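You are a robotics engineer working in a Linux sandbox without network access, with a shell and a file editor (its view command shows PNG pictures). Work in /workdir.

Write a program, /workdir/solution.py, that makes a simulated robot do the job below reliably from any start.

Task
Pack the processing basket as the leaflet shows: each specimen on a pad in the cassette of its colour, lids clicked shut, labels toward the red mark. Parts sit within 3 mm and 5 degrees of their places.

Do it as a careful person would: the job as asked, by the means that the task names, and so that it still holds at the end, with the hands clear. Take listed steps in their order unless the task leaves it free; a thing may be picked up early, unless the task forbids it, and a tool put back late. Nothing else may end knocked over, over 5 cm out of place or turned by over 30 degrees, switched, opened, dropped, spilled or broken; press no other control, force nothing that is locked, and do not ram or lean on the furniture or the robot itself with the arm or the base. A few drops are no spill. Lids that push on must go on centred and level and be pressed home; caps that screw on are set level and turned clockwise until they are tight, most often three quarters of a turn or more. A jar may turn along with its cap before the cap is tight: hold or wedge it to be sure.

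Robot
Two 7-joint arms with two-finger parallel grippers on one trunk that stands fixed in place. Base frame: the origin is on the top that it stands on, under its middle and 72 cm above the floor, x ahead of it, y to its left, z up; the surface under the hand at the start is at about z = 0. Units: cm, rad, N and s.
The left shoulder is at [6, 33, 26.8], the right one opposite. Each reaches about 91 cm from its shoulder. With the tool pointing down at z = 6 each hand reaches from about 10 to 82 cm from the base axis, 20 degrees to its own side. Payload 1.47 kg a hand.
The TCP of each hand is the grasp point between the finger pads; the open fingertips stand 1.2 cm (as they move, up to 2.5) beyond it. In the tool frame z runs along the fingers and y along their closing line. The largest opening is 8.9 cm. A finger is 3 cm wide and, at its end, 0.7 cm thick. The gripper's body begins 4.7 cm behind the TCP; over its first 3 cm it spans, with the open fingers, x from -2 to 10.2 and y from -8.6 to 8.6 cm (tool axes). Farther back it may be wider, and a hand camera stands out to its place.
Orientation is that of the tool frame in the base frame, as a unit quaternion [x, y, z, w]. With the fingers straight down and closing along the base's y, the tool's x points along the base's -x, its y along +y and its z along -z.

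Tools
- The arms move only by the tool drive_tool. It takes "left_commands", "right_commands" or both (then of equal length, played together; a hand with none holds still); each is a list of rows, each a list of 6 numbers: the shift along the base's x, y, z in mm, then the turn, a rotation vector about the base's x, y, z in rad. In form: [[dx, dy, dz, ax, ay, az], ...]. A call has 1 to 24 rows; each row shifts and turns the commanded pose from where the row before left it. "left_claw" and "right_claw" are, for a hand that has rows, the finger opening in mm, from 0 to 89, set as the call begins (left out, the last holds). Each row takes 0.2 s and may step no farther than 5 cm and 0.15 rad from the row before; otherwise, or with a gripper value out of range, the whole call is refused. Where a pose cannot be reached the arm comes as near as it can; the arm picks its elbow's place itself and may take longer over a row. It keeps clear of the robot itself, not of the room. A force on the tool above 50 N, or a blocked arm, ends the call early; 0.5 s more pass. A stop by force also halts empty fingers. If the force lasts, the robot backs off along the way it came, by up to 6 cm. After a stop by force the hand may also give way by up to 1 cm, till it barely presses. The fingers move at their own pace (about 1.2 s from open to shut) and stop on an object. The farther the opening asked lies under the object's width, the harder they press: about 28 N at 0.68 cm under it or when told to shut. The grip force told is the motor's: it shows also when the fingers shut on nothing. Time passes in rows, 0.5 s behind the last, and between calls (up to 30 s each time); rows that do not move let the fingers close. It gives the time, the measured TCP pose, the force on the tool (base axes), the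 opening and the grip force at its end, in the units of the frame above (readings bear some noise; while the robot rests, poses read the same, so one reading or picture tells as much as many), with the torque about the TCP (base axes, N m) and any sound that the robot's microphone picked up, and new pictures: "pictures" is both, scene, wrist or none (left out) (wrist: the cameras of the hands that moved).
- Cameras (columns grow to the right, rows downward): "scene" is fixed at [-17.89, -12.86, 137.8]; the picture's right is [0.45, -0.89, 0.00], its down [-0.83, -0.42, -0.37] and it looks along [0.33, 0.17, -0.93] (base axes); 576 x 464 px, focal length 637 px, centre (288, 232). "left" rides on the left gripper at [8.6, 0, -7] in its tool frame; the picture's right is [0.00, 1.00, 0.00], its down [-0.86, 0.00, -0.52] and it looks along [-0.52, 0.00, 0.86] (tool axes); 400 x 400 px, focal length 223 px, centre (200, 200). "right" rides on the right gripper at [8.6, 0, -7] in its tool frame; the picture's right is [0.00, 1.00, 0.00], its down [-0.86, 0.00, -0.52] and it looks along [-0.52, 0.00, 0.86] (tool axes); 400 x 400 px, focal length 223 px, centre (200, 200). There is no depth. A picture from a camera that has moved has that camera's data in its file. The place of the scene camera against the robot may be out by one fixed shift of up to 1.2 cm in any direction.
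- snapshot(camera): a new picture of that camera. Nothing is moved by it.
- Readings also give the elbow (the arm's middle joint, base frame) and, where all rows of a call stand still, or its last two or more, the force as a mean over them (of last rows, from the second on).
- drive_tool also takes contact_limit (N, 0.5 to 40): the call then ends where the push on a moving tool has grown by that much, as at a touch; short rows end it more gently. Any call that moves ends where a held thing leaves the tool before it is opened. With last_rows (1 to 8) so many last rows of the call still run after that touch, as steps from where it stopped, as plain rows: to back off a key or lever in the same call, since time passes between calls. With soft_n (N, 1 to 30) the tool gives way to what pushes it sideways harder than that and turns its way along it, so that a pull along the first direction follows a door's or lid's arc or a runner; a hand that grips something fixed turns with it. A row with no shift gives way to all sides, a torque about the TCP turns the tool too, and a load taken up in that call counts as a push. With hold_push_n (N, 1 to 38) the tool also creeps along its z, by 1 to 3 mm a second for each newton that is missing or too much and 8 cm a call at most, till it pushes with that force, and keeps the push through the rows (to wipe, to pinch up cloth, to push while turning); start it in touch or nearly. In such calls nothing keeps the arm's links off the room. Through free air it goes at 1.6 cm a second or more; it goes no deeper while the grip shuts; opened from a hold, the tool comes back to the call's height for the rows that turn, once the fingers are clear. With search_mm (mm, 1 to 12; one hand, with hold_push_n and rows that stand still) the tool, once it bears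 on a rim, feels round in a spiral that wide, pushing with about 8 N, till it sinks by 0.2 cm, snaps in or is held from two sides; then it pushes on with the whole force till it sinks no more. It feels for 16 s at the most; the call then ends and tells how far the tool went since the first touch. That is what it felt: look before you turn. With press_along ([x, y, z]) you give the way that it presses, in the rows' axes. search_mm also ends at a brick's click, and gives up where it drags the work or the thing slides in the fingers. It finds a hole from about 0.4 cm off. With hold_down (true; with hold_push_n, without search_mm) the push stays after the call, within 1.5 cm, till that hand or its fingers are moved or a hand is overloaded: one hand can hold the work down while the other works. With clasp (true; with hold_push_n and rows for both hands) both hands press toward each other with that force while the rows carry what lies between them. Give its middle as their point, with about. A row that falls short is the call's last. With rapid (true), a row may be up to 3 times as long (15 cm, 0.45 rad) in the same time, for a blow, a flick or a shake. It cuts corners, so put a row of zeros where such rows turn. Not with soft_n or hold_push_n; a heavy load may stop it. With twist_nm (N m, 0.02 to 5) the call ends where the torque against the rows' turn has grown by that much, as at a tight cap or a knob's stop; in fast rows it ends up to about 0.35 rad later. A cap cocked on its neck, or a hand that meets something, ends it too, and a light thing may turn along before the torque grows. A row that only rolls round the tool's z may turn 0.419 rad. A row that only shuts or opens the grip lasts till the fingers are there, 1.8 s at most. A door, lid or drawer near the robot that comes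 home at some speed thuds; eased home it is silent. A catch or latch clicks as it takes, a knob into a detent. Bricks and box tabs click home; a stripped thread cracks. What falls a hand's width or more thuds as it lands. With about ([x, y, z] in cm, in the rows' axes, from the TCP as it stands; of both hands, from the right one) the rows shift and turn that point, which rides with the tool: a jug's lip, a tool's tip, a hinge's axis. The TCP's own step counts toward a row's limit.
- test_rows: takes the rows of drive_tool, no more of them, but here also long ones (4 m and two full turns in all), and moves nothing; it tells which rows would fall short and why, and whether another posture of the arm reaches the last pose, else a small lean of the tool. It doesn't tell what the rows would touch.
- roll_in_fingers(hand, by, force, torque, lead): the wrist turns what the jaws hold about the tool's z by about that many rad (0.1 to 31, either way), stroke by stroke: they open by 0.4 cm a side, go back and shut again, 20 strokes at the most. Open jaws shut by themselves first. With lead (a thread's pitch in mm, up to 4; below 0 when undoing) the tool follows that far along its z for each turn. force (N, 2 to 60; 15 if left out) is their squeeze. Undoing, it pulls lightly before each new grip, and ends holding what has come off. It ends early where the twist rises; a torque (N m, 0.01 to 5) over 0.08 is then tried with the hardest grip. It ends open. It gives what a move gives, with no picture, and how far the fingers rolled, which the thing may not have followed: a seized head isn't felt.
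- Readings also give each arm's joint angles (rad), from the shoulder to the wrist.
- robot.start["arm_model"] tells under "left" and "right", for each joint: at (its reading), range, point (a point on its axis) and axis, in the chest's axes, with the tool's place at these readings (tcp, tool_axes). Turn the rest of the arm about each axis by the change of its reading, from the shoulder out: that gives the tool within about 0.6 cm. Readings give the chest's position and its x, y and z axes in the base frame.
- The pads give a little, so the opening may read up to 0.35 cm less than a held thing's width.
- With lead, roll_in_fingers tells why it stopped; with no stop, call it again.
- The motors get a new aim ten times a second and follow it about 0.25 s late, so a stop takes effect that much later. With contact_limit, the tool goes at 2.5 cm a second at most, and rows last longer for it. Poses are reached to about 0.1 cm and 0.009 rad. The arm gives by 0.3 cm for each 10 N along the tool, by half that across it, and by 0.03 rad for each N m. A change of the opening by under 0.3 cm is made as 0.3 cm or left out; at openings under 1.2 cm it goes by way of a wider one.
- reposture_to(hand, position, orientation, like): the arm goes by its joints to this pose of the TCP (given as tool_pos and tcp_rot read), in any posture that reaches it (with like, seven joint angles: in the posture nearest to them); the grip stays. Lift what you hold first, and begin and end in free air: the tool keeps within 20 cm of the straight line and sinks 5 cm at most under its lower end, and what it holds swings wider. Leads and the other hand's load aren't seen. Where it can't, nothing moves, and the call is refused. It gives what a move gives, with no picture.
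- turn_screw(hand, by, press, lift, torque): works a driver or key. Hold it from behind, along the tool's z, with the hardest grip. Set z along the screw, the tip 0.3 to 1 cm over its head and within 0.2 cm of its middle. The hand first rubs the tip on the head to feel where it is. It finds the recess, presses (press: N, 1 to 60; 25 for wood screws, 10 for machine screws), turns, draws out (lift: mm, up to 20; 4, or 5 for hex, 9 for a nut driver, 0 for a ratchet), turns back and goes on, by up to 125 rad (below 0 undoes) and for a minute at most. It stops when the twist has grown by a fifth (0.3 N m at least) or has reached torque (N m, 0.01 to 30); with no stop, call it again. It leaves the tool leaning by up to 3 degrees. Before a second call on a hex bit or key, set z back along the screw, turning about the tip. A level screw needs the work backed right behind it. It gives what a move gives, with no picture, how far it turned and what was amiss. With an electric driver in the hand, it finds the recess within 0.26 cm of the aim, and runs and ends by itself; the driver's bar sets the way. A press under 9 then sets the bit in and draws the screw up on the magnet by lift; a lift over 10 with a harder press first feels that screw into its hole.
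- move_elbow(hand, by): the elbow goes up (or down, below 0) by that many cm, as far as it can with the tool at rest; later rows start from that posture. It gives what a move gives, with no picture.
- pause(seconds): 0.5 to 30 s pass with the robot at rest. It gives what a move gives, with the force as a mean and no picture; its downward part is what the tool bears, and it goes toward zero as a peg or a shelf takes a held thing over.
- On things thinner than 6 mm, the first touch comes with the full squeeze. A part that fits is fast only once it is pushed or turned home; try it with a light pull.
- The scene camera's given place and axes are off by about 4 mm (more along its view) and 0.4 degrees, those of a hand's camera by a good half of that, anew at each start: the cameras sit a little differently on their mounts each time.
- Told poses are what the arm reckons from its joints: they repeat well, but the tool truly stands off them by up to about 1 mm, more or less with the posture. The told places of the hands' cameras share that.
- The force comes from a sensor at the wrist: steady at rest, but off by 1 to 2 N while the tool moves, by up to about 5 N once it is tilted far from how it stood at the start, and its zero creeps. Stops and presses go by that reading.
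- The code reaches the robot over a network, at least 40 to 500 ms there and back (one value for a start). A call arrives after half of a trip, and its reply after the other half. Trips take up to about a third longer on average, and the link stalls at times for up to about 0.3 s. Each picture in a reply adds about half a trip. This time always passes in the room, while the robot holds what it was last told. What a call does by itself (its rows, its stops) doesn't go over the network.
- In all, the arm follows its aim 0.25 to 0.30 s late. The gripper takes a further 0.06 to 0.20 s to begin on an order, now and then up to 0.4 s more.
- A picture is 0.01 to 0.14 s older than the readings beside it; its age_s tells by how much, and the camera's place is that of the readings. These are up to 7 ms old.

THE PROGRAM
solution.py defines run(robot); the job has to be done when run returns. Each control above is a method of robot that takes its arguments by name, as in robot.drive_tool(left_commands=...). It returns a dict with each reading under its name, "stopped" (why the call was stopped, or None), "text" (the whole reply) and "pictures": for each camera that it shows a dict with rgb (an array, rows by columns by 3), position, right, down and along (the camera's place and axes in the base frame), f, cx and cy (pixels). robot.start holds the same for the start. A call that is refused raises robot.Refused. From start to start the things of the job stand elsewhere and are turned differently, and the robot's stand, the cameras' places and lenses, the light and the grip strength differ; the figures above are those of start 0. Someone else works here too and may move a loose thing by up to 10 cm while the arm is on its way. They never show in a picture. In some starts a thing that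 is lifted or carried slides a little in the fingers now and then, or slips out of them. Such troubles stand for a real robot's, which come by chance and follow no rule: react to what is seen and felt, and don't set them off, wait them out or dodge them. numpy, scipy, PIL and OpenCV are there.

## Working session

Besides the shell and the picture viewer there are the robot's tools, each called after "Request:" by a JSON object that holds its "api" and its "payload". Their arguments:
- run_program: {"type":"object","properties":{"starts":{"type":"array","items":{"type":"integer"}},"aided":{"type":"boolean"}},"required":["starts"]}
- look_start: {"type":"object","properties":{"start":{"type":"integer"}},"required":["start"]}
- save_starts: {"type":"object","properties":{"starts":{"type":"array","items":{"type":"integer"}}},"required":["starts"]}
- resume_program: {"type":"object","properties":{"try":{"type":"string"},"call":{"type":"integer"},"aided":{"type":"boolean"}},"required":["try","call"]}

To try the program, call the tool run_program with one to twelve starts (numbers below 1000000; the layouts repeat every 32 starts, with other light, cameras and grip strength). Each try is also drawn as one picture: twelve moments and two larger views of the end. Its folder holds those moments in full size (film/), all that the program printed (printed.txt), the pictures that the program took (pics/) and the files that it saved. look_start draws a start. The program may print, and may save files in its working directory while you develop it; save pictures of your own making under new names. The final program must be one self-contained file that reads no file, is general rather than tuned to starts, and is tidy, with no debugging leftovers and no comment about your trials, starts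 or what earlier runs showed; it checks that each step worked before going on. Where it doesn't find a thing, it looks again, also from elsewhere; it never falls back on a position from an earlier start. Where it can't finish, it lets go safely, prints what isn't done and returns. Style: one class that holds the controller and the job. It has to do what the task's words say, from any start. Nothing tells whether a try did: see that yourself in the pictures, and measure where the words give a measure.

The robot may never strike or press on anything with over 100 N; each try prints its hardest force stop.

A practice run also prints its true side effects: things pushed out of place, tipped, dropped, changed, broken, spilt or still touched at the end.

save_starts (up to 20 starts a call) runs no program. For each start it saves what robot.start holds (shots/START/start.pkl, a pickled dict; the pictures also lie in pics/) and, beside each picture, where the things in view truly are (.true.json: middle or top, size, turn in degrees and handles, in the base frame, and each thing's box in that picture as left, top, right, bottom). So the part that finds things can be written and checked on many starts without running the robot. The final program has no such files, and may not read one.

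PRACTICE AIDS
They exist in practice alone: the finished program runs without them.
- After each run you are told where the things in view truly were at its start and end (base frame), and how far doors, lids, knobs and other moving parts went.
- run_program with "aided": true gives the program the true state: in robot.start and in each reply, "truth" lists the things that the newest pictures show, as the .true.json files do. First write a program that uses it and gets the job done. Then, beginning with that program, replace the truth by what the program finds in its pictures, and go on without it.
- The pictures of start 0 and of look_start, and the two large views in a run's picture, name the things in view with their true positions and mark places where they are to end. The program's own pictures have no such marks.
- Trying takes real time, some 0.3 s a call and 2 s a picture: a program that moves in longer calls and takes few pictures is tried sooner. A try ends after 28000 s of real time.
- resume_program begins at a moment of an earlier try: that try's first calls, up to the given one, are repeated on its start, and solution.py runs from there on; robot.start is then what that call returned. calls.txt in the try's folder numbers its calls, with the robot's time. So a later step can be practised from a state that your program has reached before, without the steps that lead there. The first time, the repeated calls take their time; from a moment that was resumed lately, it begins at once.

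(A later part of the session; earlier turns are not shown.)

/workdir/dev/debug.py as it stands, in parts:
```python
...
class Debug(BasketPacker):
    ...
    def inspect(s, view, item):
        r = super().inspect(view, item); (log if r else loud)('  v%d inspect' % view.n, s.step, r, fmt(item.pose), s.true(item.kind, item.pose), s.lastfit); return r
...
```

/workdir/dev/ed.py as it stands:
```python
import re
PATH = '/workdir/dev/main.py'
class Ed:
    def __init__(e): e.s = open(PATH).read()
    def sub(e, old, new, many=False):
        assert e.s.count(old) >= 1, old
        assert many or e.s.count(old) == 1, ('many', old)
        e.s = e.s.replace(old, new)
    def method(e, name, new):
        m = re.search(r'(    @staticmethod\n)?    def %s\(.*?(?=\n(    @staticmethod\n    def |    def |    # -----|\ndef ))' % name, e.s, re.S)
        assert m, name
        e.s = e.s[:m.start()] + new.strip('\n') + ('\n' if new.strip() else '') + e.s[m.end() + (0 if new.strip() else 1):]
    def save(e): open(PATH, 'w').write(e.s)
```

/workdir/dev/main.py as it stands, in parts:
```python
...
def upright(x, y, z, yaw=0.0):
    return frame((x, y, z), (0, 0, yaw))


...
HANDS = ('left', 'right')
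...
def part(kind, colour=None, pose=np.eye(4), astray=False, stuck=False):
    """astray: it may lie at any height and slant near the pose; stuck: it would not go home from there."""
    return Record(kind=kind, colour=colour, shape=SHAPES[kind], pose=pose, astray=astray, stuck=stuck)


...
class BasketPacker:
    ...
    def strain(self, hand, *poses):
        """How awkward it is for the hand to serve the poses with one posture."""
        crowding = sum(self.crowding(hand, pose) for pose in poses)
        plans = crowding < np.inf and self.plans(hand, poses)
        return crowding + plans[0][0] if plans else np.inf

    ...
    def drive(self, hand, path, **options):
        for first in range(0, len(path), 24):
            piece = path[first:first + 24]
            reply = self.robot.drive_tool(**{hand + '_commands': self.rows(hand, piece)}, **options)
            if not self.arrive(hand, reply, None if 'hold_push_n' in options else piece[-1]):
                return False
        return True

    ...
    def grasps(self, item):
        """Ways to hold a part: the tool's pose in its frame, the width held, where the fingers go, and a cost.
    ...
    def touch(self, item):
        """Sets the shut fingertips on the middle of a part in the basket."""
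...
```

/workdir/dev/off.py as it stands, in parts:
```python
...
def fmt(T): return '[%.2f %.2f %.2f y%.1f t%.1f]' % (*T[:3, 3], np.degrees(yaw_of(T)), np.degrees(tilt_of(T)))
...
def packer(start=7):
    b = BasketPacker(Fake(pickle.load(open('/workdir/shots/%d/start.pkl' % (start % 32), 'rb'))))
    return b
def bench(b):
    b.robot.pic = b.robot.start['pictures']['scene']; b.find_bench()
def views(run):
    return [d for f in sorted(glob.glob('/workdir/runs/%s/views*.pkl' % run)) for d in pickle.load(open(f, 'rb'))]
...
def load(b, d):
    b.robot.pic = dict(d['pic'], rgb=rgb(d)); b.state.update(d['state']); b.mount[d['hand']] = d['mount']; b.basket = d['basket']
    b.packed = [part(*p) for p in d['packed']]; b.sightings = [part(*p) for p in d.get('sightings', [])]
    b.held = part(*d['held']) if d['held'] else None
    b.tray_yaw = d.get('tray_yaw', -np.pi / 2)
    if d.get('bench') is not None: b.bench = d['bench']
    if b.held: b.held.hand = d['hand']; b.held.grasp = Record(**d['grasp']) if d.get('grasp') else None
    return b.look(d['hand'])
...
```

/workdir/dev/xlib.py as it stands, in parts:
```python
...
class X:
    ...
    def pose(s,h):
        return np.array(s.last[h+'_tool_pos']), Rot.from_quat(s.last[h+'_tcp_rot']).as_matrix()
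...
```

```bash
cd /workdir; sed -n 122,143p runs/015_start29/log.txt | cut -c1-220; cat > /tmp/t.py <<'EOF'
import sys; sys.path.insert(0,'/workdir/dev')
from off import *
V=views('015_start29'); b=packer(29); bench(b)
for i,k,c,p in ((10,'cassette','yellow',(33.4,40.69,.4)),(24,'pad','teal',(26.88,-31.32,1.1)),(35,'specimen','yellow',(34.6,-30.8,.9)),(47,'lid',None,(41.94,-14.3,1.1)),(58,'tier',None,(44.69,26.82,.4))):
    v=load(b,V[i]); it=part(k,c,upright(*p,np.radians(-86)))
    t=time.time(); r=b.inspect(v,it); print(k,r,fmt(it.pose),'%.1f'%(time.time()-t))
    t=time.time(); G=list(b.grasps(it)); print(len(G),[(round(g.cost,2),fmt(g.pose)) for g in G if g.proper],'%.1f'%(time.time()-t))
    t=time.time(); print([round(b.strain(h,it.pose@g.pose),1) for g in G if g.proper for h in HANDS],'%.1f'%(time.time()-t))
    t=time.time(); [b.strain(h,it.pose@g.pose) for g in G for h in HANDS]; print('%.1f'%(time.time()-t))
EOF
python3 /tmp/t.py
```

```text
  hover #203 7:lid right (0, 0) cost 0.0 [41.85 -14.43 13.00 y4.0 t0.0] [ 0.5 -0.1 -0.   2.4  0.   0.8 -2.7]
  #204 drive right t 263.0 [41.82, -14.47, 12.97] F [-0.4, 0.5, -0.5] w 6.2 0.1 q [ 0.5 -0.1 -0.   2.4  0.   0.8 -2.7]   
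  v47 inspect [41.94 -14.30 1.06 y-86.0 t0.3] err [ 0.04 -0.   -0.04] yaw -0.0 tilt 0 (60/60)
  v48 both [41.95 -14.32 1.04 y-86.1 t0.1] err [ 0.05 -0.02 -0.06] yaw -0.1 tilt 0 (120/120)
  #210 drive right t 269.7 [41.97, -14.31, 3.63] F [-0.7, 0.4, 0.1] w 5.2 27.7 q [ 0.5  0.2 -0.   2.5  0.   0.5 -2.7]   
  v49 hold 7:lid [0.01 -0.02 0.07 y0.0 t0.4] err [ 0.12 -0.09 -0.08] yaw 0.1 tilt 0 (60/60)
  v49 basket True [23.79 2.16 -0.01 y112.8 t0.0] err [ 0.09 -0.04 -0.06] yaw -0.2 tilt 0 (41/41)
  v50 hold 7:lid [0.04 -0.02 0.04 y-0.1 t0.2] err [ 0.05  0.   -0.01] yaw 0.2 tilt 0 (60/60)
  v50 entry basket [0.01 -0.04 0.00 y-0.1 t0.0] err [ 0.12 -0.02 -0.05] yaw -0.3 tilt 0 (6/6)
  #220 drive right t 281.9 [24.93, -1.8, 5.87] F [-0.7, 0.4, 0.8] w 5.2 27.5 q [ 0.9 -0.   0.1  2.6 -0.   0.5 -2.5]  stopped in row 9 (right hand): TOUCH 
  lower 7:lid True 5 [0.06 0.08 0.01]
  #221 drive right t 283.1 [24.91, -1.84, 5.87] F [-0.5, 0.8, -0.3] w 5.88 0.1 q [ 0.9 -0.   0.1  2.6  0.   0.5 -2.5]   
  v51 basket True [23.81 2.17 0.00 y112.8 t0.0] err [ 0.11 -0.03 -0.05] yaw -0.2 tilt 0 (41/41)
  v51 seat [0.01 0.02 0.10 y0.2 t0.4] err [ 0.08 -0.01  0.  ] yaw 0.2 tilt 0 (60/60)
  #227 drive right t 289.1 [29.04, -0.12, 13.07] F [-0.5, 0.8, -0.4] w 0.0 22.0 q [ 0.9 -0.1  0.1  2.4  0.   0.8 -2.6]   
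  #230 drive right t 293.6 [24.88, -1.96, 6.33] F [-0.3, 0.3, 0.5] w 0.0 22.3 q [ 0.9 -0.   0.1  2.6  0.   0.6 -2.5]  stopped in row 8 (right hand): TOUCH 
  #231 drive right t 295.4 [24.9, -1.82, 6.26] F [-2.7, -2.4, 13.8] w 0.0 22.1 q [ 0.9 -0.   0.1  2.6  0.   0.5 -2.5]   
  #232 drive right t 297.2 [24.83, -1.81, 6.13] F [-7.2, -8.2, 26.9] w 0.0 21.8 q [ 0.9 -0.   0.1  2.6  0.   0.5 -2.5] snap  
  press #233 7:lid True
  TRUE 7:lid [-0.1  -0.06  0.1   0.    0.  ]
== 8:lid None #233 t=298.2 real=714
  hover #236 8:lid right (0, 0) cost 0.0 [43.41 -38.28 13.00 y4.0 t0.0] [-0.2 -0.2  0.   2.5  0.   0.8  2.9]
cassette True [33.40 40.69 0.40 y-86.2 t0.0] 0.0
96 [(np.float64(0.0), '[-0.00 -0.00 2.93 y90.0 t0.0]'), (np.float64(0.0), '[-0.00 0.00 2.93 y-90.0 t0.0]')] 0.0
[np.float64(0.9), inf, np.float64(1.2), inf] 0.1
3.2
pad True [26.88 -31.32 1.10 y-86.0 t0.0] 0.0
96 [(np.float64(0.0), '[-0.00 -0.00 2.49 y90.0 t0.0]'), (np.float64(0.0), '[-0.00 0.00 2.49 y-90.0 t0.0]')] 0.0
[np.float64(8.1), np.float64(5.3), np.float64(8.3), np.float64(2.5)] 0.1
3.0
specimen True [34.60 -30.81 0.90 y-86.0 t0.0] 0.0
48 [(np.float64(0.0), '[-0.00 -0.00 2.66 y90.0 t0.0]'), (np.float64(0.0), '[-0.00 0.00 2.66 y-90.0 t0.0]')] 0.0
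[np.float64(5.6), np.float64(1.2), np.float64(5.9), np.float64(1.1)] 0.1
1.5
lid True [41.94 -14.30 1.10 y-86.0 t0.0] 0.1
96 [(np.float64(0.0), '[-0.00 -0.00 2.53 y90.0 t0.0]'), (np.float64(0.0), '[-0.00 0.00 2.53 y-90.0 t0.0]')] 0.0
[np.float64(3.1), np.float64(0.7), np.float64(3.5), np.float64(1.1)] 0.1
1.7
tier True [44.69 26.82 0.40 y-86.2 t0.0] 0.1
48 [(np.float64(0.0), '[-0.00 0.00 2.53 y-0.0 t0.0]'), (np.float64(0.0), '[0.00 0.00 2.53 y-180.0 t0.0]')] 0.0
[np.float64(1.1), np.float64(6.7), np.float64(1.0), np.float64(6.6)] 0.1
1.3/workdir/dev/main.py:250: RuntimeWarning: divide by zero encountered in scalar divide
  joints = np.clip(joints + step * min(1, 0.5 / abs(step).max()), low, high)
```

```bash
cd /workdir; cat > /tmp/e.py <<'EOF'
import sys; sys.path.insert(0,'/workdir/dev')
from ed import Ed
e=Ed()
e.sub("joints + step * min(1, 0.5 / abs(step).max())", "joints + step / max(1, 2 * abs(step).max())")
e.sub("""        self.state.update({'heard': None, **reply})
""", """        self.state.update(reply)
        self.clicked |= 'snap' in (reply.get('heard') or '')
""")
e.sub("""        self.bench = None
""", """        self.clicked = False            # whether the part last taken has snapped home
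        self.bench = None
""")
e.method('press', '''
    def press(self, item):
        """Presses a part home, harder each time; True once it has clicked."""
        for force in (14, 26, 38) if self.touch(item) else ():
            if not self.clicked:
                self.drive(item.hand, [self.aim[item.hand]] * 6, hold_push_n=force)
        return self.clicked
''')
e.sub("""                self.held = item
""", """                self.held, self.clicked = item, False
""")
e.save()
EOF
python3 /tmp/e.py; python3 dev/lint.py; grep -ho "\] [a-z][a-z ,]*  *$" runs/01[45]*/log.txt | sort | uniq -c; grep -h "thud" runs/01[45]*/log.txt | head -3 | cut -c1-250;  cat dev/main.py dev/debug.py > solution.py
```

```text
never called __init__
unknown attrs set()
unused top []
long lines [747, 762, 1062, 1156] lines 1272
     26 ] snap  
  #65 repos left t 94.6 [24.25, 19.55, 13.13] F [0.0, -0.3, 0.2] w 4.52 0.1 q [ 0.7 -0.8 -0.   3.  -0.   1.  -2.2] thud stopped (left hand): the held thing left the tool 
  #338 repos left t 444.4 [46.83, 30.74, 23.28] F [0.7, -0.5, 0.2] w 4.52 0.0 q [-0.5 -0.5  0.3  2.7 -1.9 -0.2  1.9] thud stopped (left hand): the held thing left the tool 
  #307 repos right t 479.7 [26.83, -4.16, 13.11] F [-0.9, 0.9, -0.1] w 4.52 0.1 q [ 1.  -0.2 -0.   2.6 -0.   0.8 -0.1] thud stopped (right hand): the held thing left the tool 
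```

Request:
{"api": "run_program", "payload": {"starts": [3,4,7,9,17,22,25,29,21,2,24,12], "aided": true}}

```text
start 3: the program ran to its end; ended at 1751 s after 1079 calls; force stops 0; side effects: none; picture: runs/017_start3/film.png
truly, at the start (base frame, cm): processing basket middle [24.8, 14.9, 3.9], turned -141.0 degrees; upper tier middle [38.2, 41.2, 1.7], turned -82.0 degrees; large cassette middle [25.9, 54.0, 1.3], turned -82.0 degrees; biopsy pad middle [24.1, -2.7, 1.3], turned -84.0 degrees; inked specimen middle [33.4, -17.8, 1.3], turned -84.0 degrees; large cassette middle [18.5, 33.3, 1.3], turned -82.0 degrees; biopsy pad middle [24.9, -10.6, 1.3], turned -84.0 degrees; inked specimen middle [31.8, -1.9, 1.3], turned -84.0 degrees; large cassette middle [15.7, 52.1, 1.3], turned -82.0 degrees; biopsy pad middle [25.7, -18.6, 1.3], turned -84.0 degrees; inked specimen middle [34.3, -25.8, 1.3], turned -84.0 degrees; large cassette middle [17.1, 42.7, 1.3], turned -82.0 degrees; biopsy pad middle [26.5, -26.6, 1.3], turned -84.0 degrees; inked specimen middle [32.6, -9.9, 1.3], turned -84.0 degrees; basket cover middle [28.0, 39.7, 1.8], turned -82.0 degrees; cassette lid middle [40.1, -1.1, 1.4], turned -84.0 degrees
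truly, at the end (base frame, cm): processing basket middle [24.8, 14.9, 3.9], turned -141.0 degrees; upper tier middle [24.9, 14.9, 5.2], turned -141.0 degrees; basket cover middle [24.8, 14.9, 7.9], turned -142.0 degrees; cassette tray middle [27.3, 44.1, 0.5], turned -82.0 degrees; towel middle [26.2, -59.7, 0.1], its own corners [[3.6, -47.0, 0.1], [7.8, -76.9, 0.2], [47.8, -71.8, 0.1], [43.6, -42.0, 0.1]], 100% lying open; basket leaflet middle [60.6, 28.6, 13.3], turned -76.0 degrees; specimen tray middle [33.5, -13.8, 0.6], turned -84.0 degrees
The basket is packed.
['9:tier left the fingers', '11:cassette of the cassette', '16:lid left the fingers', '16:lid left the fingers', '16:lid has slid too']
worst true: [('11:cassette', [-0.07, 0.21, 0.05, 0.0, 0.0]), ('13:pad', [-0.07, 0.2, 0.03, 0.0, 0.0])]
calls 1001 refused 78 views 170 real 4052

start 4: the program ran to its end; ended at 1254 s after 846 calls; force stops 0; side effects: none; picture: runs/017_start4/film.png
truly, at the start (base frame, cm): processing basket middle [19.1, -3.0, 3.9], turned 71.0 degrees; upper tier middle [44.7, 24.1, 1.7], turned -92.0 degrees; large cassette middle [34.7, 38.8, 1.3], turned -92.0 degrees; biopsy pad middle [21.4, -20.5, 1.3], turned -92.0 degrees; inked specimen middle [28.6, -36.8, 1.3], turned -92.0 degrees; large cassette middle [23.9, 19.6, 1.3], turned -92.0 degrees; biopsy pad middle [21.1, -28.5, 1.3], turned -92.0 degrees; inked specimen middle [29.2, -20.8, 1.3], turned -92.0 degrees; large cassette middle [24.4, 38.6, 1.3], turned -92.0 degrees; biopsy pad middle [20.8, -36.5, 1.3], turned -92.0 degrees; inked specimen middle [28.2, -44.8, 1.3], turned -92.0 degrees; large cassette middle [24.9, 32.0, 1.3], turned -91.0 degrees; biopsy pad middle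 [20.5, -44.5, 1.3], turned -92.0 degrees; inked specimen middle [28.9, -28.8, 1.3], turned -92.0 degrees; basket cover middle [34.5, 24.3, 1.8], turned -92.0 degrees; cassette lid middle [37.5, -21.1, 1.4], turned -92.0 degrees
truly, at the end (base frame, cm): processing basket middle [19.1, -3.0, 3.9], turned 71.0 degrees; upper tier middle [44.7, 24.1, 1.7], turned -92.0 degrees; large cassette middle [17.8, -6.8, 2.7], turned 71.0 degrees; biopsy pad middle [35.2, -5.3, 0.2], turned -83.0 degrees; inked specimen middle [29.7, -37.2, 1.3], turned -96.0 degrees; large cassette middle [20.4, 0.9, 2.7], turned 72.0 degrees; biopsy pad middle [23.4, -29.0, 1.3], turned -84.0 degrees; inked specimen middle [31.3, -21.3, 1.3], turned -96.0 degrees; large cassette middle [24.4, 38.6, 1.3], turned -92.0 degrees; biopsy pad middle [17.2, -6.7, 2.3], turned -109.0 degrees; inked specimen middle [28.9, -45.2, 1.3], turned -96.0 degrees; large cassette middle [24.9, 32.0, 1.3], turned -91.0 degrees; biopsy pad middle [21.2, -44.4, 1.3], turned -96.0 degrees; inked specimen middle [30.5, -29.3, 1.3], turned -96.0 degrees; basket cover middle [34.5, 24.3, 1.8], turned -92.0 degrees; cassette lid middle [39.6, -22.1, 1.4], turned -96.0 degrees
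Stopped, as the pad left the fingers. Not packed: teal pad, yellow specimen, green specimen, lid, lid, tier, blue cassette, orange cassette, teal pad, teal pad, blue specimen, orange specimen, lid, lid, cover
['3:pad of the pad', '3:pad of the pad', '4:pad left the fingers', '4:pad of the pad', '4:pad left the fingers']
worst true: [('3:pad', [-0.02, -0.06, 0.03, 0.0, 0.0]), ('1:cassette', [-0.01, -0.04, 0.05, 0.0, 0.0])]
calls 660 refused 186 views 108 real 2822

start 7: the program ran to its end; ended at 609 s after 509 calls; force stops 0; side effects: none; picture: runs/017_start7/film.png
truly, at the start (base frame, cm): processing basket middle [23.6, 6.6, 3.9], turned -105.0 degrees; upper tier middle [42.7, 33.2, 1.7], turned -90.0 degrees; large cassette middle [32.2, 47.7, 1.3], turned -90.0 degrees; biopsy pad middle [20.9, -11.1, 1.3], turned -90.0 degrees; inked specimen middle [28.8, -27.0, 1.3], turned -90.0 degrees; large cassette middle [22.0, 28.2, 1.3], turned -90.0 degrees; biopsy pad middle [21.0, -19.1, 1.3], turned -90.0 degrees; inked specimen middle [28.7, -11.0, 1.3], turned -90.0 degrees; large cassette middle [21.9, 47.2, 1.3], turned -90.0 degrees; biopsy pad middle [21.0, -27.1, 1.3], turned -90.0 degrees; inked specimen middle [28.8, -35.0, 1.3], turned -90.0 degrees; large cassette middle [21.9, 37.7, 1.3], turned -90.0 degrees; biopsy pad middle [21.0, -35.1, 1.3], turned -90.0 degrees; inked specimen middle [28.8, -19.0, 1.3], turned -90.0 degrees; basket cover middle [32.4, 33.2, 1.8], turned -90.0 degrees; cassette lid middle [37.0, -11.0, 1.4], turned -90.0 degrees
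truly, at the end (base frame, cm): processing basket middle [23.6, 6.6, 3.9], turned -105.0 degrees; upper tier middle [42.7, 33.2, 1.7], turned -90.0 degrees; large cassette middle [24.6, 10.5, 2.7], turned -105.0 degrees; biopsy pad middle [20.9, -11.1, 1.3], turned -90.0 degrees; inked specimen middle [28.8, -27.0, 1.3], turned -90.0 degrees; large cassette middle [22.2, 28.4, 1.3], turned -90.0 degrees; biopsy pad middle [21.0, -19.1, 1.3], turned -90.0 degrees; inked specimen middle [28.7, -11.0, 1.3], turned -90.0 degrees; large cassette middle [21.9, 47.2, 1.3], turned -90.0 degrees; biopsy pad middle [21.0, -27.1, 1.3], turned -90.0 degrees; inked specimen middle [28.8, -35.0, 1.3], turned -90.0 degrees; large cassette middle [21.9, 37.7, 1.3], turned -90.0 degrees; biopsy pad middle [21.0, -35.1, 1.3], turned -90.0 degrees; inked specimen middle [28.8, -19.0, 1.3], turned -90.0 degrees; basket cover middle [32.4, 33.2, 1.8], turned -90.0 degrees; cassette lid middle [37.0, -11.0, 1.4], turned -90.0 degrees
Stopped, as the place of the cassette is out of reach. Not packed: green cassette, teal pad, teal pad, yellow specimen, green specimen, lid, lid, tier, blue cassette, orange cassette, teal pad, teal pad, blue specimen, orange specimen, lid, lid, cover
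['2:cassette of the cassette', '2:cassette of the cassette', '2:cassette of the cassette', '2:cassette of the cassette', '2:cassette of the cassette', '2:cassette of the cassette', '2:cassette of the cassette', '2:cassette of the cassette', '2:cassette of the cassette', '2:cassette of the cassette', '2:cassette of the cassette', '2:cassette of the cassette']
worst true: [('1:cassette', [0.07, -0.04, 0.05, 0.0, 0.0])]
calls 293 refused 216 views 41 real 1430

start 9: the program ran to its end; ended at 667 s after 558 calls; force stops 0; side effects: none; picture: runs/017_start9/film.png
truly, at the start (base frame, cm): processing basket middle [18.8, -5.0, 3.9], turned 75.0 degrees; upper tier middle [47.2, 12.7, 1.7], turned -101.0 degrees; large cassette middle [45.9, 28.2, 1.3], turned -1.0 degrees; biopsy pad middle [19.0, -24.9, 1.3], turned -102.0 degrees; inked specimen middle [23.3, -42.1, 1.3], turned -102.0 degrees; large cassette middle [25.9, 11.6, 1.3], turned -101.0 degrees; biopsy pad middle [17.3, -32.7, 1.3], turned -102.0 degrees; inked specimen middle [26.6, -26.5, 1.3], turned -102.0 degrees; large cassette middle [29.4, 30.3, 1.3], turned -101.0 degrees; biopsy pad middle [15.7, -40.5, 1.3], turned -102.0 degrees; inked specimen middle [21.6, -50.0, 1.3], turned -102.0 degrees; large cassette middle [27.7, 20.9, 1.3], turned -101.0 degrees; biopsy pad middle [14.0, -48.4, 1.3], turned -102.0 degrees; inked specimen middle [25.0, -34.3, 1.3], turned -102.0 degrees; basket cover middle [37.1, 14.6, 1.8], turned -101.0 degrees; cassette lid middle [34.7, -28.2, 1.4], turned -102.0 degrees
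truly, at the end (base frame, cm): processing basket middle [18.8, -5.0, 3.9], turned 75.0 degrees; upper tier middle [47.2, 12.7, 1.7], turned -101.0 degrees; large cassette middle [17.8, -8.9, 2.7], turned 75.0 degrees; biopsy pad middle [19.0, -24.9, 1.3], turned -102.0 degrees; inked specimen middle [23.3, -42.1, 1.3], turned -102.0 degrees; large cassette middle [19.9, -1.0, 2.7], turned 75.0 degrees; biopsy pad middle [17.2, -33.3, 1.3], turned -101.0 degrees; inked specimen middle [26.6, -26.5, 1.3], turned -102.0 degrees; large cassette middle [29.4, 30.3, 1.3], turned -101.0 degrees; biopsy pad middle [17.2, -8.6, 2.3], turned 75.0 degrees; inked specimen middle [21.6, -50.0, 1.3], turned -102.0 degrees; large cassette middle [27.7, 20.9, 1.3], turned -101.0 degrees; biopsy pad middle [14.0, -48.4, 1.3], turned -102.0 degrees; inked specimen middle [25.0, -34.3, 1.3], turned -102.0 degrees; basket cover middle [37.1, 14.6, 1.8], turned -101.0 degrees; cassette lid middle [34.7, -28.2, 1.4], turned -102.0 degrees
Stopped, as no pad was found that could be taken. Not packed: teal pad, yellow specimen, green specimen, lid, lid, tier, blue cassette, orange cassette, teal pad, teal pad, blue specimen, orange specimen, lid, lid, cover
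worst true: [('3:pad', [0.21, -0.04, 0.03, 0.0, 0.0]), ('1:cassette', [0.07, -0.04, 0.05, 0.0, 0.0])]
calls 414 refused 144 views 64 real 1617

start 17: the program ran to its end; ended at 757 s after 420 calls; force stops 0; side effects: none; picture: runs/017_start17/film.png
truly, at the start (base frame, cm): processing basket middle [24.7, 3.5, 3.9], turned -171.0 degrees; upper tier middle [41.6, 27.0, 1.7], turned -91.0 degrees; large cassette middle [36.5, 41.9, 1.3], turned 92.0 degrees; biopsy pad middle [19.4, -14.7, 1.3], turned -91.0 degrees; inked specimen middle [27.0, -30.8, 1.3], turned -91.0 degrees; large cassette middle [20.9, 22.3, 1.3], turned -91.0 degrees; biopsy pad middle [19.3, -22.7, 1.3], turned -91.0 degrees; inked specimen middle [27.2, -14.8, 1.3], turned -91.0 degrees; large cassette middle [21.1, 41.3, 1.3], turned -91.0 degrees; biopsy pad middle [19.2, -30.7, 1.3], turned -91.0 degrees; inked specimen middle [26.9, -38.8, 1.3], turned -91.0 degrees; large cassette middle [21.0, 31.8, 1.3], turned -91.0 degrees; biopsy pad middle [19.1, -38.7, 1.3], turned -91.0 degrees; inked specimen middle [27.1, -22.8, 1.3], turned -91.0 degrees; basket cover middle [31.3, 27.2, 1.8], turned -91.0 degrees; cassette lid middle [35.5, -14.9, 1.4], turned -91.0 degrees
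truly, at the end (base frame, cm): processing basket middle [24.7, 3.5, 3.9], turned -171.0 degrees; upper tier middle [41.6, 27.0, 1.7], turned -91.0 degrees; large cassette middle [28.8, 4.1, 2.7], turned -171.0 degrees; biopsy pad middle [19.4, -14.7, 1.3], turned -91.0 degrees; inked specimen middle [27.0, -30.8, 1.3], turned -91.0 degrees; large cassette middle [20.5, 21.0, 1.3], turned 147.0 degrees; biopsy pad middle [19.3, -22.7, 1.3], turned -91.0 degrees; inked specimen middle [27.2, -14.8, 1.3], turned -91.0 degrees; large cassette middle [21.1, 41.3, 1.3], turned -91.0 degrees; biopsy pad middle [19.2, -30.7, 1.3], turned -91.0 degrees; inked specimen middle [26.9, -38.8, 1.3], turned -91.0 degrees; large cassette middle [21.0, 31.8, 1.3], turned -91.0 degrees; biopsy pad middle [19.1, -38.7, 1.3], turned -91.0 degrees; inked specimen middle [27.1, -22.8, 1.3], turned -91.0 degrees; basket cover middle [31.3, 27.2, 1.8], turned -91.0 degrees; cassette lid middle [35.5, -14.9, 1.4], turned -91.0 degrees
Stopped, as the cassette left the fingers. Not packed: green cassette, teal pad, teal pad, yellow specimen, green specimen, lid, lid, tier, blue cassette, orange cassette, teal pad, teal pad, blue specimen, orange specimen, lid, lid, cover
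['1:cassette left the fingers', '2:cassette of the cassette', '2:cassette of the cassette', '2:cassette left the fingers']
worst true: [('1:cassette', [-0.04, 0.05, 0.05, 0.0, 0.0])]
calls 377 refused 43 views 82 real 1532

start 22: the program ran to its end; ended at 523 s after 705 calls; force stops 0; side effects: none; picture: runs/017_start22/film.png
truly, at the start (base frame, cm): processing basket middle [18.9, -8.9, 3.9], turned -129.0 degrees; upper tier middle [46.1, 11.2, 1.7], turned -97.0 degrees; large cassette middle [37.6, 26.9, 1.3], turned -97.0 degrees; biopsy pad middle [19.2, -27.0, 1.3], turned -101.0 degrees; inked specimen middle [23.9, -44.1, 1.3], turned -101.0 degrees; large cassette middle [25.0, 8.8, 1.3], turned -97.0 degrees; biopsy pad middle [17.7, -34.8, 1.3], turned -101.0 degrees; inked specimen middle [26.9, -28.4, 1.3], turned -101.0 degrees; large cassette middle [27.3, 27.6, 1.3], turned -97.0 degrees; biopsy pad middle [16.2, -42.7, 1.3], turned -101.0 degrees; inked specimen middle [22.4, -52.0, 1.3], turned -101.0 degrees; large cassette middle [26.1, 18.2, 1.3], turned -97.0 degrees; biopsy pad middle [14.7, -50.5, 1.3], turned -101.0 degrees; inked specimen middle [25.4, -36.3, 1.3], turned -101.0 degrees; basket cover middle [35.9, 12.4, 1.8], turned -97.0 degrees; cassette lid middle [35.0, -30.0, 1.4], turned -101.0 degrees
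truly, at the end (base frame, cm): processing basket middle [18.9, -8.9, 3.9], turned -129.0 degrees; upper tier middle [46.1, 11.2, 1.7], turned -97.0 degrees; large cassette middle [21.5, -5.7, 2.7], turned -129.0 degrees; biopsy pad middle [19.6, -26.7, 1.3], turned -102.0 degrees; inked specimen middle [23.9, -44.1, 1.3], turned -101.0 degrees; large cassette middle [16.4, -12.1, 2.7], turned -129.0 degrees; biopsy pad middle [17.7, -34.8, 1.3], turned -101.0 degrees; inked specimen middle [26.9, -28.4, 1.3], turned -101.0 degrees; large cassette middle [27.3, 27.6, 1.3], turned -97.0 degrees; biopsy pad middle [16.2, -42.7, 1.3], turned -101.0 degrees; inked specimen middle [22.4, -52.0, 1.3], turned -101.0 degrees; large cassette middle [26.1, 18.2, 1.3], turned -97.0 degrees; biopsy pad middle [14.7, -50.5, 1.3], turned -101.0 degrees; inked specimen middle [25.4, -36.3, 1.3], turned -101.0 degrees; basket cover middle [35.9, 12.4, 1.8], turned -97.0 degrees; cassette lid middle [35.1, -30.0, 1.4], turned -101.0 degrees
Stopped, as the place of the pad is out of reach. Not packed: teal pad, teal pad, yellow specimen, green specimen, lid, lid, tier, blue cassette, orange cassette, teal pad, teal pad, blue specimen, orange specimen, lid, lid, cover
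['3:pad of the pad', '3:pad of the pad', '3:pad of the pad', '3:pad of the pad', '3:pad of the pad', '3:pad of the pad', '3:pad of the pad', '3:pad of the pad', '3:pad of the pad', '3:pad of the pad', '3:pad of the pad', '3:pad of the pad']
worst true: [('2:cassette', [-0.04, 0.07, 0.05, 0.0, 0.0]), ('1:cassette', [-0.02, 0.01, 0.05, 0.0, 0.0])]
calls 345 refused 360 views 47 real 1523

start 25: the program ran to its end; ended at 1515 s after 921 calls; force stops 0; side effects: cs cover is still touched; picture: runs/017_start25/film.png
truly, at the start (base frame, cm): processing basket middle [50.2, 21.3, 3.9], turned -113.0 degrees; upper tier middle [77.4, 3.6, 1.7], turned -167.0 degrees; large cassette middle [89.1, 17.1, 1.3], turned -167.0 degrees; biopsy pad middle [33.3, 14.1, 1.3], turned -169.0 degrees; inked specimen middle [19.0, 3.5, 1.3], turned -169.0 degrees; large cassette middle [67.8, 22.6, 1.3], turned -167.0 degrees; biopsy pad middle [25.4, 12.7, 1.3], turned -169.0 degrees; inked specimen middle [34.7, 6.5, 1.3], turned -169.0 degrees; large cassette middle [86.3, 27.0, 1.3], turned -167.0 degrees; biopsy pad middle [17.5, 11.2, 1.3], turned -169.0 degrees; inked specimen middle [11.1, 2.1, 1.3], turned -169.0 degrees; large cassette middle [77.0, 24.8, 1.3], turned -167.0 degrees; biopsy pad middle [9.7, 9.7, 1.3], turned -169.0 degrees; inked specimen middle [26.8, 5.0, 1.3], turned -169.0 degrees; basket cover middle [75.1, 13.7, 1.8], turned -167.0 degrees; cassette lid middle [36.2, -1.7, 1.4], turned -169.0 degrees
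truly, at the end (base frame, cm): processing basket middle [50.2, 21.3, 3.9], turned -113.0 degrees; upper tier middle [50.3, 21.3, 5.2], turned 67.0 degrees; large cassette middle [51.9, 25.1, 5.2], turned -113.0 degrees; large cassette middle [48.7, 17.5, 5.2], turned -113.0 degrees; basket cover middle [28.8, 45.5, 27.6], turned 29.0 degrees; cassette lid middle [52.5, 24.8, 6.1], turned -113.0 degrees; cassette lid middle [49.3, 17.2, 6.1], turned 67.0 degrees; basket leaflet middle [65.9, -18.6, 13.3], turned -170.0 degrees; specimen tray middle [23.0, 3.8, 0.6], turned -169.0 degrees
Stopped, as the left hand was stopped on its way. Not packed: cover
['3:pad left the fingers', '7:lid left the fingers', '8:lid left the fingers', '18:cover hand was stopped']
worst true: [('12:pad', [0.03, 0.23, 0.03, 0.0, 0.0]), ('14:specimen', [0.07, 0.14, 0.08, 0.0, 0.0])]
calls 921 refused 0 views 199 real 3368

start 29: the program ran to its end; ended at 799 s after 747 calls; force stops 0; side effects: none; picture: runs/017_start29/film.png
truly, at the start (base frame, cm): processing basket middle [23.7, 2.2, 3.9], turned 113.0 degrees; upper tier middle [44.7, 26.8, 1.7], turned -87.0 degrees; large cassette middle [33.4, 40.7, 1.3], turned -87.0 degrees; biopsy pad middle [25.8, -15.3, 1.3], turned -86.0 degrees; inked specimen middle [34.7, -30.8, 1.3], turned -86.0 degrees; large cassette middle [24.3, 20.6, 1.3], turned -87.0 degrees; biopsy pad middle [26.3, -23.3, 1.3], turned -86.0 degrees; inked specimen middle [33.6, -14.8, 1.3], turned -86.0 degrees; large cassette middle [23.2, 39.5, 1.3], turned -87.0 degrees; biopsy pad middle [26.9, -31.3, 1.3], turned -86.0 degrees; inked specimen middle [35.2, -38.8, 1.3], turned -86.0 degrees; large cassette middle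 [23.8, 28.7, 1.3], turned 128.0 degrees; biopsy pad middle [27.4, -39.3, 1.3], turned -86.0 degrees; inked specimen middle [34.1, -22.8, 1.3], turned -86.0 degrees; basket cover middle [34.4, 26.2, 1.8], turned -87.0 degrees; cassette lid middle [41.9, -14.3, 1.4], turned -86.0 degrees
truly, at the end (base frame, cm): processing basket middle [23.7, 2.2, 3.9], turned 113.0 degrees; upper tier middle [23.7, 2.2, 5.2], turned 112.0 degrees; biopsy pad middle [25.8, -15.3, 1.3], turned -86.0 degrees; large cassette middle [22.9, 39.7, 1.3], turned -84.0 degrees; inked specimen middle [35.2, -38.8, 1.3], turned -86.0 degrees; large cassette middle [23.8, 28.7, 1.3], turned 128.0 degrees; biopsy pad middle [27.4, -39.3, 1.3], turned -86.0 degrees; inked specimen middle [34.1, -22.8, 1.3], turned -86.0 degrees; basket cover middle [34.4, 26.2, 1.8], turned -87.0 degrees; cassette lid middle [42.9, -30.2, 1.4], turned -86.0 degrees; cassette lid middle [43.5, -38.2, 1.4], turned -86.0 degrees; cassette tray middle [34.0, 30.7, 0.5], turned -87.0 degrees; specimen tray middle [34.9, -26.7, 0.6], turned -86.0 degrees; towel middle [23.9, -71.1, 0.1], its own corners [[2.4, -56.7, 0.1], [4.2, -86.7, 0.2], [44.4, -84.9, 0.1], [42.7, -54.8, 0.1]], 100% lying open
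Stopped, as the place of the cassette is out of reach. Not packed: blue cassette, orange cassette, teal pad, teal pad, blue specimen, orange specimen, lid, lid, cover
['10:cassette of the cassette', '10:cassette of the cassette', '10:cassette of the cassette', '10:cassette of the cassette', '10:cassette of the cassette', '10:cassette of the cassette', '10:cassette of the cassette', '10:cassette of the cassette', '10:cassette of the cassette', '10:cassette of the cassette', '10:cassette of the cassette', '10:cassette of the cassette']
worst true: [('4:pad', [0.17, -0.07, 0.03, 0.0, 0.0]), ('7:lid', [-0.01, -0.1, 0.1, 0.0, 0.0])]
calls 531 refused 216 views 87 real 1939

start 21: the program ran to its end; ended at 875 s after 403 calls; force stops 0; side effects: none; picture: runs/017_start21/film.png
truly, at the start (base frame, cm): processing basket middle [32.1, -8.1, 3.9], turned -23.0 degrees; upper tier middle [48.8, 16.0, 1.7], turned -99.0 degrees; large cassette middle [39.8, 27.7, 1.3], turned -97.0 degrees; inked specimen middle [26.9, -45.5, 1.3], turned -97.0 degrees; large cassette middle [27.2, 9.6, 1.3], turned -97.0 degrees; biopsy pad middle [20.2, -36.6, 1.3], turned -97.0 degrees; inked specimen middle [28.9, -29.6, 1.3], turned -97.0 degrees; large cassette middle [29.5, 28.5, 1.3], turned -97.0 degrees; biopsy pad middle [19.2, -44.5, 1.3], turned -97.0 degrees; inked specimen middle [26.0, -53.4, 1.3], turned -97.0 degrees; large cassette middle [28.3, 19.0, 1.3], turned -97.0 degrees; biopsy pad middle [18.2, -52.4, 1.3], turned -97.0 degrees; inked specimen middle [27.9, -37.5, 1.3], turned -97.0 degrees; basket cover middle [38.1, 13.3, 1.8], turned -97.0 degrees; cassette lid middle [37.1, -30.6, 1.4], turned -97.0 degrees; cassette lid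 middle [36.1, -38.5, 1.4], turned -97.0 degrees
truly, at the end (base frame, cm): processing basket middle [32.1, -8.1, 3.9], turned -23.0 degrees; upper tier middle [48.8, 16.0, 1.7], turned -99.0 degrees; large cassette middle [39.8, 27.7, 1.3], turned -97.0 degrees; biopsy pad middle [21.1, -28.6, 1.3], turned -97.0 degrees; inked specimen middle [26.9, -45.5, 1.3], turned -97.0 degrees; large cassette middle [27.2, 9.6, 1.3], turned -97.0 degrees; biopsy pad middle [20.2, -36.6, 1.3], turned -97.0 degrees; inked specimen middle [28.9, -29.6, 1.3], turned -97.0 degrees; large cassette middle [29.5, 28.5, 1.3], turned -97.0 degrees; biopsy pad middle [19.2, -44.5, 1.3], turned -97.0 degrees; inked specimen middle [26.0, -53.4, 1.3], turned -97.0 degrees; large cassette middle [28.3, 19.0, 1.3], turned -97.0 degrees; biopsy pad middle [18.2, -52.4, 1.3], turned -97.0 degrees; inked specimen middle [27.9, -37.5, 1.3], turned -97.0 degrees; basket cover middle [38.1, 13.3, 1.8], turned -97.0 degrees; cassette lid middle [37.1, -30.6, 1.4], turned -97.0 degrees
Stopped, as the basket was not found. Not packed: yellow cassette, green cassette, teal pad, teal pad, yellow specimen, green specimen, lid, lid, tier, blue cassette, orange cassette, teal pad, teal pad, blue specimen, orange specimen, lid, lid, cover
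calls 403 refused 0 views 197 real 1490

start 2: the program ran to its end; ended at 540 s after 508 calls; force stops 0; side effects: none; picture: runs/017_start2/film.png
truly, at the start (base frame, cm): processing basket middle [24.7, 7.0, 3.9], turned -20.0 degrees; upper tier middle [40.1, 32.6, 1.7], turned -86.0 degrees; large cassette middle [28.7, 46.3, 1.3], turned -86.0 degrees; biopsy pad middle [21.7, -11.1, 1.3], turned -85.0 degrees; inked specimen middle [31.0, -26.2, 1.3], turned -85.0 degrees; large cassette middle [19.8, 26.2, 1.3], turned -86.0 degrees; biopsy pad middle [22.4, -19.0, 1.3], turned -85.0 degrees; inked specimen middle [29.5, -10.3, 1.3], turned -85.0 degrees; large cassette middle [18.5, 45.1, 1.3], turned -86.0 degrees; biopsy pad middle [23.2, -27.0, 1.3], turned -85.0 degrees; inked specimen middle [31.7, -34.2, 1.3], turned -85.0 degrees; large cassette middle [19.2, 35.6, 1.3], turned -86.0 degrees; biopsy pad middle [24.0, -34.9, 1.3], turned -85.0 degrees; inked specimen middle [30.2, -18.3, 1.3], turned -85.0 degrees; basket cover middle [29.9, 31.9, 1.8], turned -86.0 degrees; cassette lid middle [37.7, -9.5, 1.4], turned -85.0 degrees
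truly, at the end (base frame, cm): processing basket middle [24.7, 7.0, 3.9], turned -20.0 degrees; upper tier middle [40.1, 32.6, 1.7], turned -86.0 degrees; large cassette middle [20.8, 8.3, 2.7], turned -19.0 degrees; biopsy pad middle [21.7, -11.1, 1.3], turned -85.0 degrees; inked specimen middle [31.0, -26.2, 1.3], turned -85.0 degrees; large cassette middle [20.1, 25.9, 1.3], turned -86.0 degrees; biopsy pad middle [22.4, -19.0, 1.3], turned -85.0 degrees; inked specimen middle [29.5, -10.3, 1.3], turned -85.0 degrees; large cassette middle [18.5, 45.1, 1.3], turned -86.0 degrees; biopsy pad middle [23.2, -27.0, 1.3], turned -85.0 degrees; inked specimen middle [31.7, -34.2, 1.3], turned -85.0 degrees; large cassette middle [19.2, 35.6, 1.3], turned -86.0 degrees; biopsy pad middle [24.0, -34.9, 1.3], turned -85.0 degrees; inked specimen middle [30.2, -18.3, 1.3], turned -85.0 degrees; basket cover middle [29.9, 31.9, 1.8], turned -86.0 degrees; cassette lid middle [37.7, -9.5, 1.4], turned -85.0 degrees
Stopped, as the place of the cassette is out of reach. Not packed: green cassette, teal pad, teal pad, yellow specimen, green specimen, lid, lid, tier, blue cassette, orange cassette, teal pad, teal pad, blue specimen, orange specimen, lid, lid, cover
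['2:cassette of the cassette', '2:cassette of the cassette', '2:cassette of the cassette', '2:cassette of the cassette', '2:cassette of the cassette', '2:cassette of the cassette', '2:cassette of the cassette', '2:cassette of the cassette', '2:cassette of the cassette', '2:cassette of the cassette', '2:cassette of the cassette', '2:cassette of the cassette']
worst true: [('1:cassette', [-0.01, -0.11, 0.05, 1.0, 0.0])]
calls 292 refused 216 views 41 real 1342

start 24: the program ran to its end; ended at 595 s after 728 calls; force stops 0; side effects: none; picture: runs/017_start24/film.png
truly, at the start (base frame, cm): processing basket middle [24.2, -2.7, 3.9], turned 14.0 degrees; upper tier middle [47.8, 20.4, 1.7], turned -96.0 degrees; large cassette middle [45.1, 37.1, 1.3], turned -94.0 degrees; biopsy pad middle [21.2, -18.4, 1.3], turned -97.0 degrees; inked specimen middle [26.9, -35.3, 1.3], turned -97.0 degrees; large cassette middle [26.7, 17.7, 1.3], turned -96.0 degrees; biopsy pad middle [20.2, -26.3, 1.3], turned -97.0 degrees; inked specimen middle [28.9, -19.4, 1.3], turned -97.0 degrees; large cassette middle [28.7, 36.6, 1.3], turned -96.0 degrees; biopsy pad middle [19.1, -34.3, 1.3], turned -97.0 degrees; inked specimen middle [25.8, -43.2, 1.3], turned -97.0 degrees; large cassette middle [27.7, 27.1, 1.3], turned -96.0 degrees; inked specimen middle [27.9, -27.3, 1.3], turned -97.0 degrees; basket cover middle [37.6, 21.5, 1.8], turned -96.0 degrees; cassette lid middle [37.1, -20.5, 1.4], turned -97.0 degrees; cassette lid middle [36.1, -28.4, 1.4], turned -97.0 degrees
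truly, at the end (base frame, cm): processing basket middle [24.2, -2.7, 3.9], turned 14.0 degrees; upper tier middle [47.8, 20.4, 1.7], turned -96.0 degrees; large cassette middle [20.3, -3.7, 2.7], turned 14.0 degrees; biopsy pad middle [20.1, -3.1, 2.3], turned -167.0 degrees; inked specimen middle [26.9, -35.3, 1.3], turned -97.0 degrees; large cassette middle [28.2, -1.8, 2.7], turned 14.0 degrees; biopsy pad middle [20.2, -26.5, 1.3], turned -97.0 degrees; inked specimen middle [28.9, -19.4, 1.3], turned -97.0 degrees; large cassette middle [28.7, 36.6, 1.3], turned -96.0 degrees; biopsy pad middle [19.1, -34.3, 1.3], turned -97.0 degrees; inked specimen middle [25.8, -43.2, 1.3], turned -97.0 degrees; large cassette middle [27.7, 27.1, 1.3], turned -96.0 degrees; biopsy pad middle [18.1, -42.2, 1.3], turned -97.0 degrees; inked specimen middle [27.9, -27.3, 1.3], turned -97.0 degrees; basket cover middle [37.6, 21.5, 1.8], turned -96.0 degrees; cassette lid middle [37.1, -20.5, 1.4], turned -97.0 degrees
Stopped, as the place of the pad is out of reach. Not packed: teal pad, yellow specimen, green specimen, lid, lid, tier, blue cassette, orange cassette, teal pad, teal pad, blue specimen, orange specimen, lid, lid, cover
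['4:pad of the pad', '4:pad of the pad', '4:pad of the pad', '4:pad of the pad', '4:pad of the pad', '4:pad of the pad', '4:pad of the pad', '4:pad of the pad', '4:pad of the pad', '4:pad of the pad', '4:pad of the pad', '4:pad of the pad']
worst true: [('1:cassette', [-0.05, -0.1, 0.05, 0.0, 0.0]), ('2:cassette', [-0.0, -0.09, 0.05, 0.0, 0.0])]
calls 368 refused 360 views 52 real 1651

start 12: the program ran to its end; ended at 1814 s after 1574 calls; force stops 0; side effects: none; picture: runs/017_start12/film.png
truly, at the start (base frame, cm): processing basket middle [23.8, -5.5, 3.9], turned 8.0 degrees; upper tier middle [45.3, 16.9, 1.7], turned -91.0 degrees; large cassette middle [40.4, 33.5, 1.3], turned 89.0 degrees; biopsy pad middle [23.7, -26.9, 1.3], turned -91.0 degrees; inked specimen middle [31.1, -43.0, 1.3], turned -91.0 degrees; large cassette middle [24.5, 12.3, 1.3], turned -91.0 degrees; biopsy pad middle [23.5, -34.8, 1.3], turned -91.0 degrees; inked specimen middle [31.5, -27.0, 1.3], turned -91.0 degrees; large cassette middle [30.3, 33.6, 1.3], turned 86.0 degrees; biopsy pad middle [23.3, -42.8, 1.3], turned -91.0 degrees; inked specimen middle [30.9, -51.0, 1.3], turned -91.0 degrees; large cassette middle [24.7, 21.8, 1.3], turned -91.0 degrees; biopsy pad middle [23.1, -50.8, 1.3], turned -91.0 degrees; inked specimen middle [31.3, -35.0, 1.3], turned -91.0 degrees; basket cover middle [35.0, 17.1, 1.8], turned -91.0 degrees; cassette lid middle [39.8, -27.2, 1.4], turned -91.0 degrees
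truly, at the end (base frame, cm): processing basket middle [23.8, -5.5, 3.9], turned 8.0 degrees; upper tier middle [23.8, -5.5, 5.2], turned 7.0 degrees; biopsy pad middle [27.9, -4.3, 4.8], turned 7.0 degrees; large cassette middle [19.8, -6.0, 5.2], turned 7.0 degrees; inked specimen middle [30.9, -51.0, 1.3], turned -91.0 degrees; large cassette middle [27.9, -4.9, 5.2], turned 7.0 degrees; biopsy pad middle [19.7, -5.4, 4.8], turned -172.0 degrees; inked specimen middle [31.3, -35.0, 1.3], turned -91.0 degrees; basket cover middle [35.0, 17.1, 1.8], turned -91.0 degrees; cassette lid middle [39.8, -27.2, 1.4], turned -91.0 degrees; cassette lid middle [39.6, -35.2, 1.4], turned -91.0 degrees; specimen tray middle [31.7, -39.1, 0.6], turned -91.0 degrees; cassette tray middle [35.0, 21.6, 0.5], turned -91.0 degrees
Stopped, as the pad left the fingers. Not packed: teal pad, blue specimen, orange specimen, lid, lid, cover
['4:pad of the pad', '4:pad of the pad', '4:pad of the pad', '4:pad of the pad', '4:pad of the pad', '4:pad of the pad', '4:pad of the pad', '4:pad of the pad', '4:pad of the pad', '4:pad of the pad', '4:pad of the pad', '13:pad of the pad', '13:pad of the pad', '13:pad of the pad', '13:pad of the pad', '13:pad of the pad', '13:pad of the pad', '13:pad of the pad', '13:pad of the pad', '13:pad of the pad', '13:pad of the pad', '13:pad left the fingers', '13:pad left the fingers']
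worst true: [('5:specimen', [0.03, -0.18, -0.02, -0.0, 0.0]), ('6:specimen', [0.11, -0.13, -0.02, -0.0, 0.0])]
calls 943 refused 631 views 138 real 4826
```

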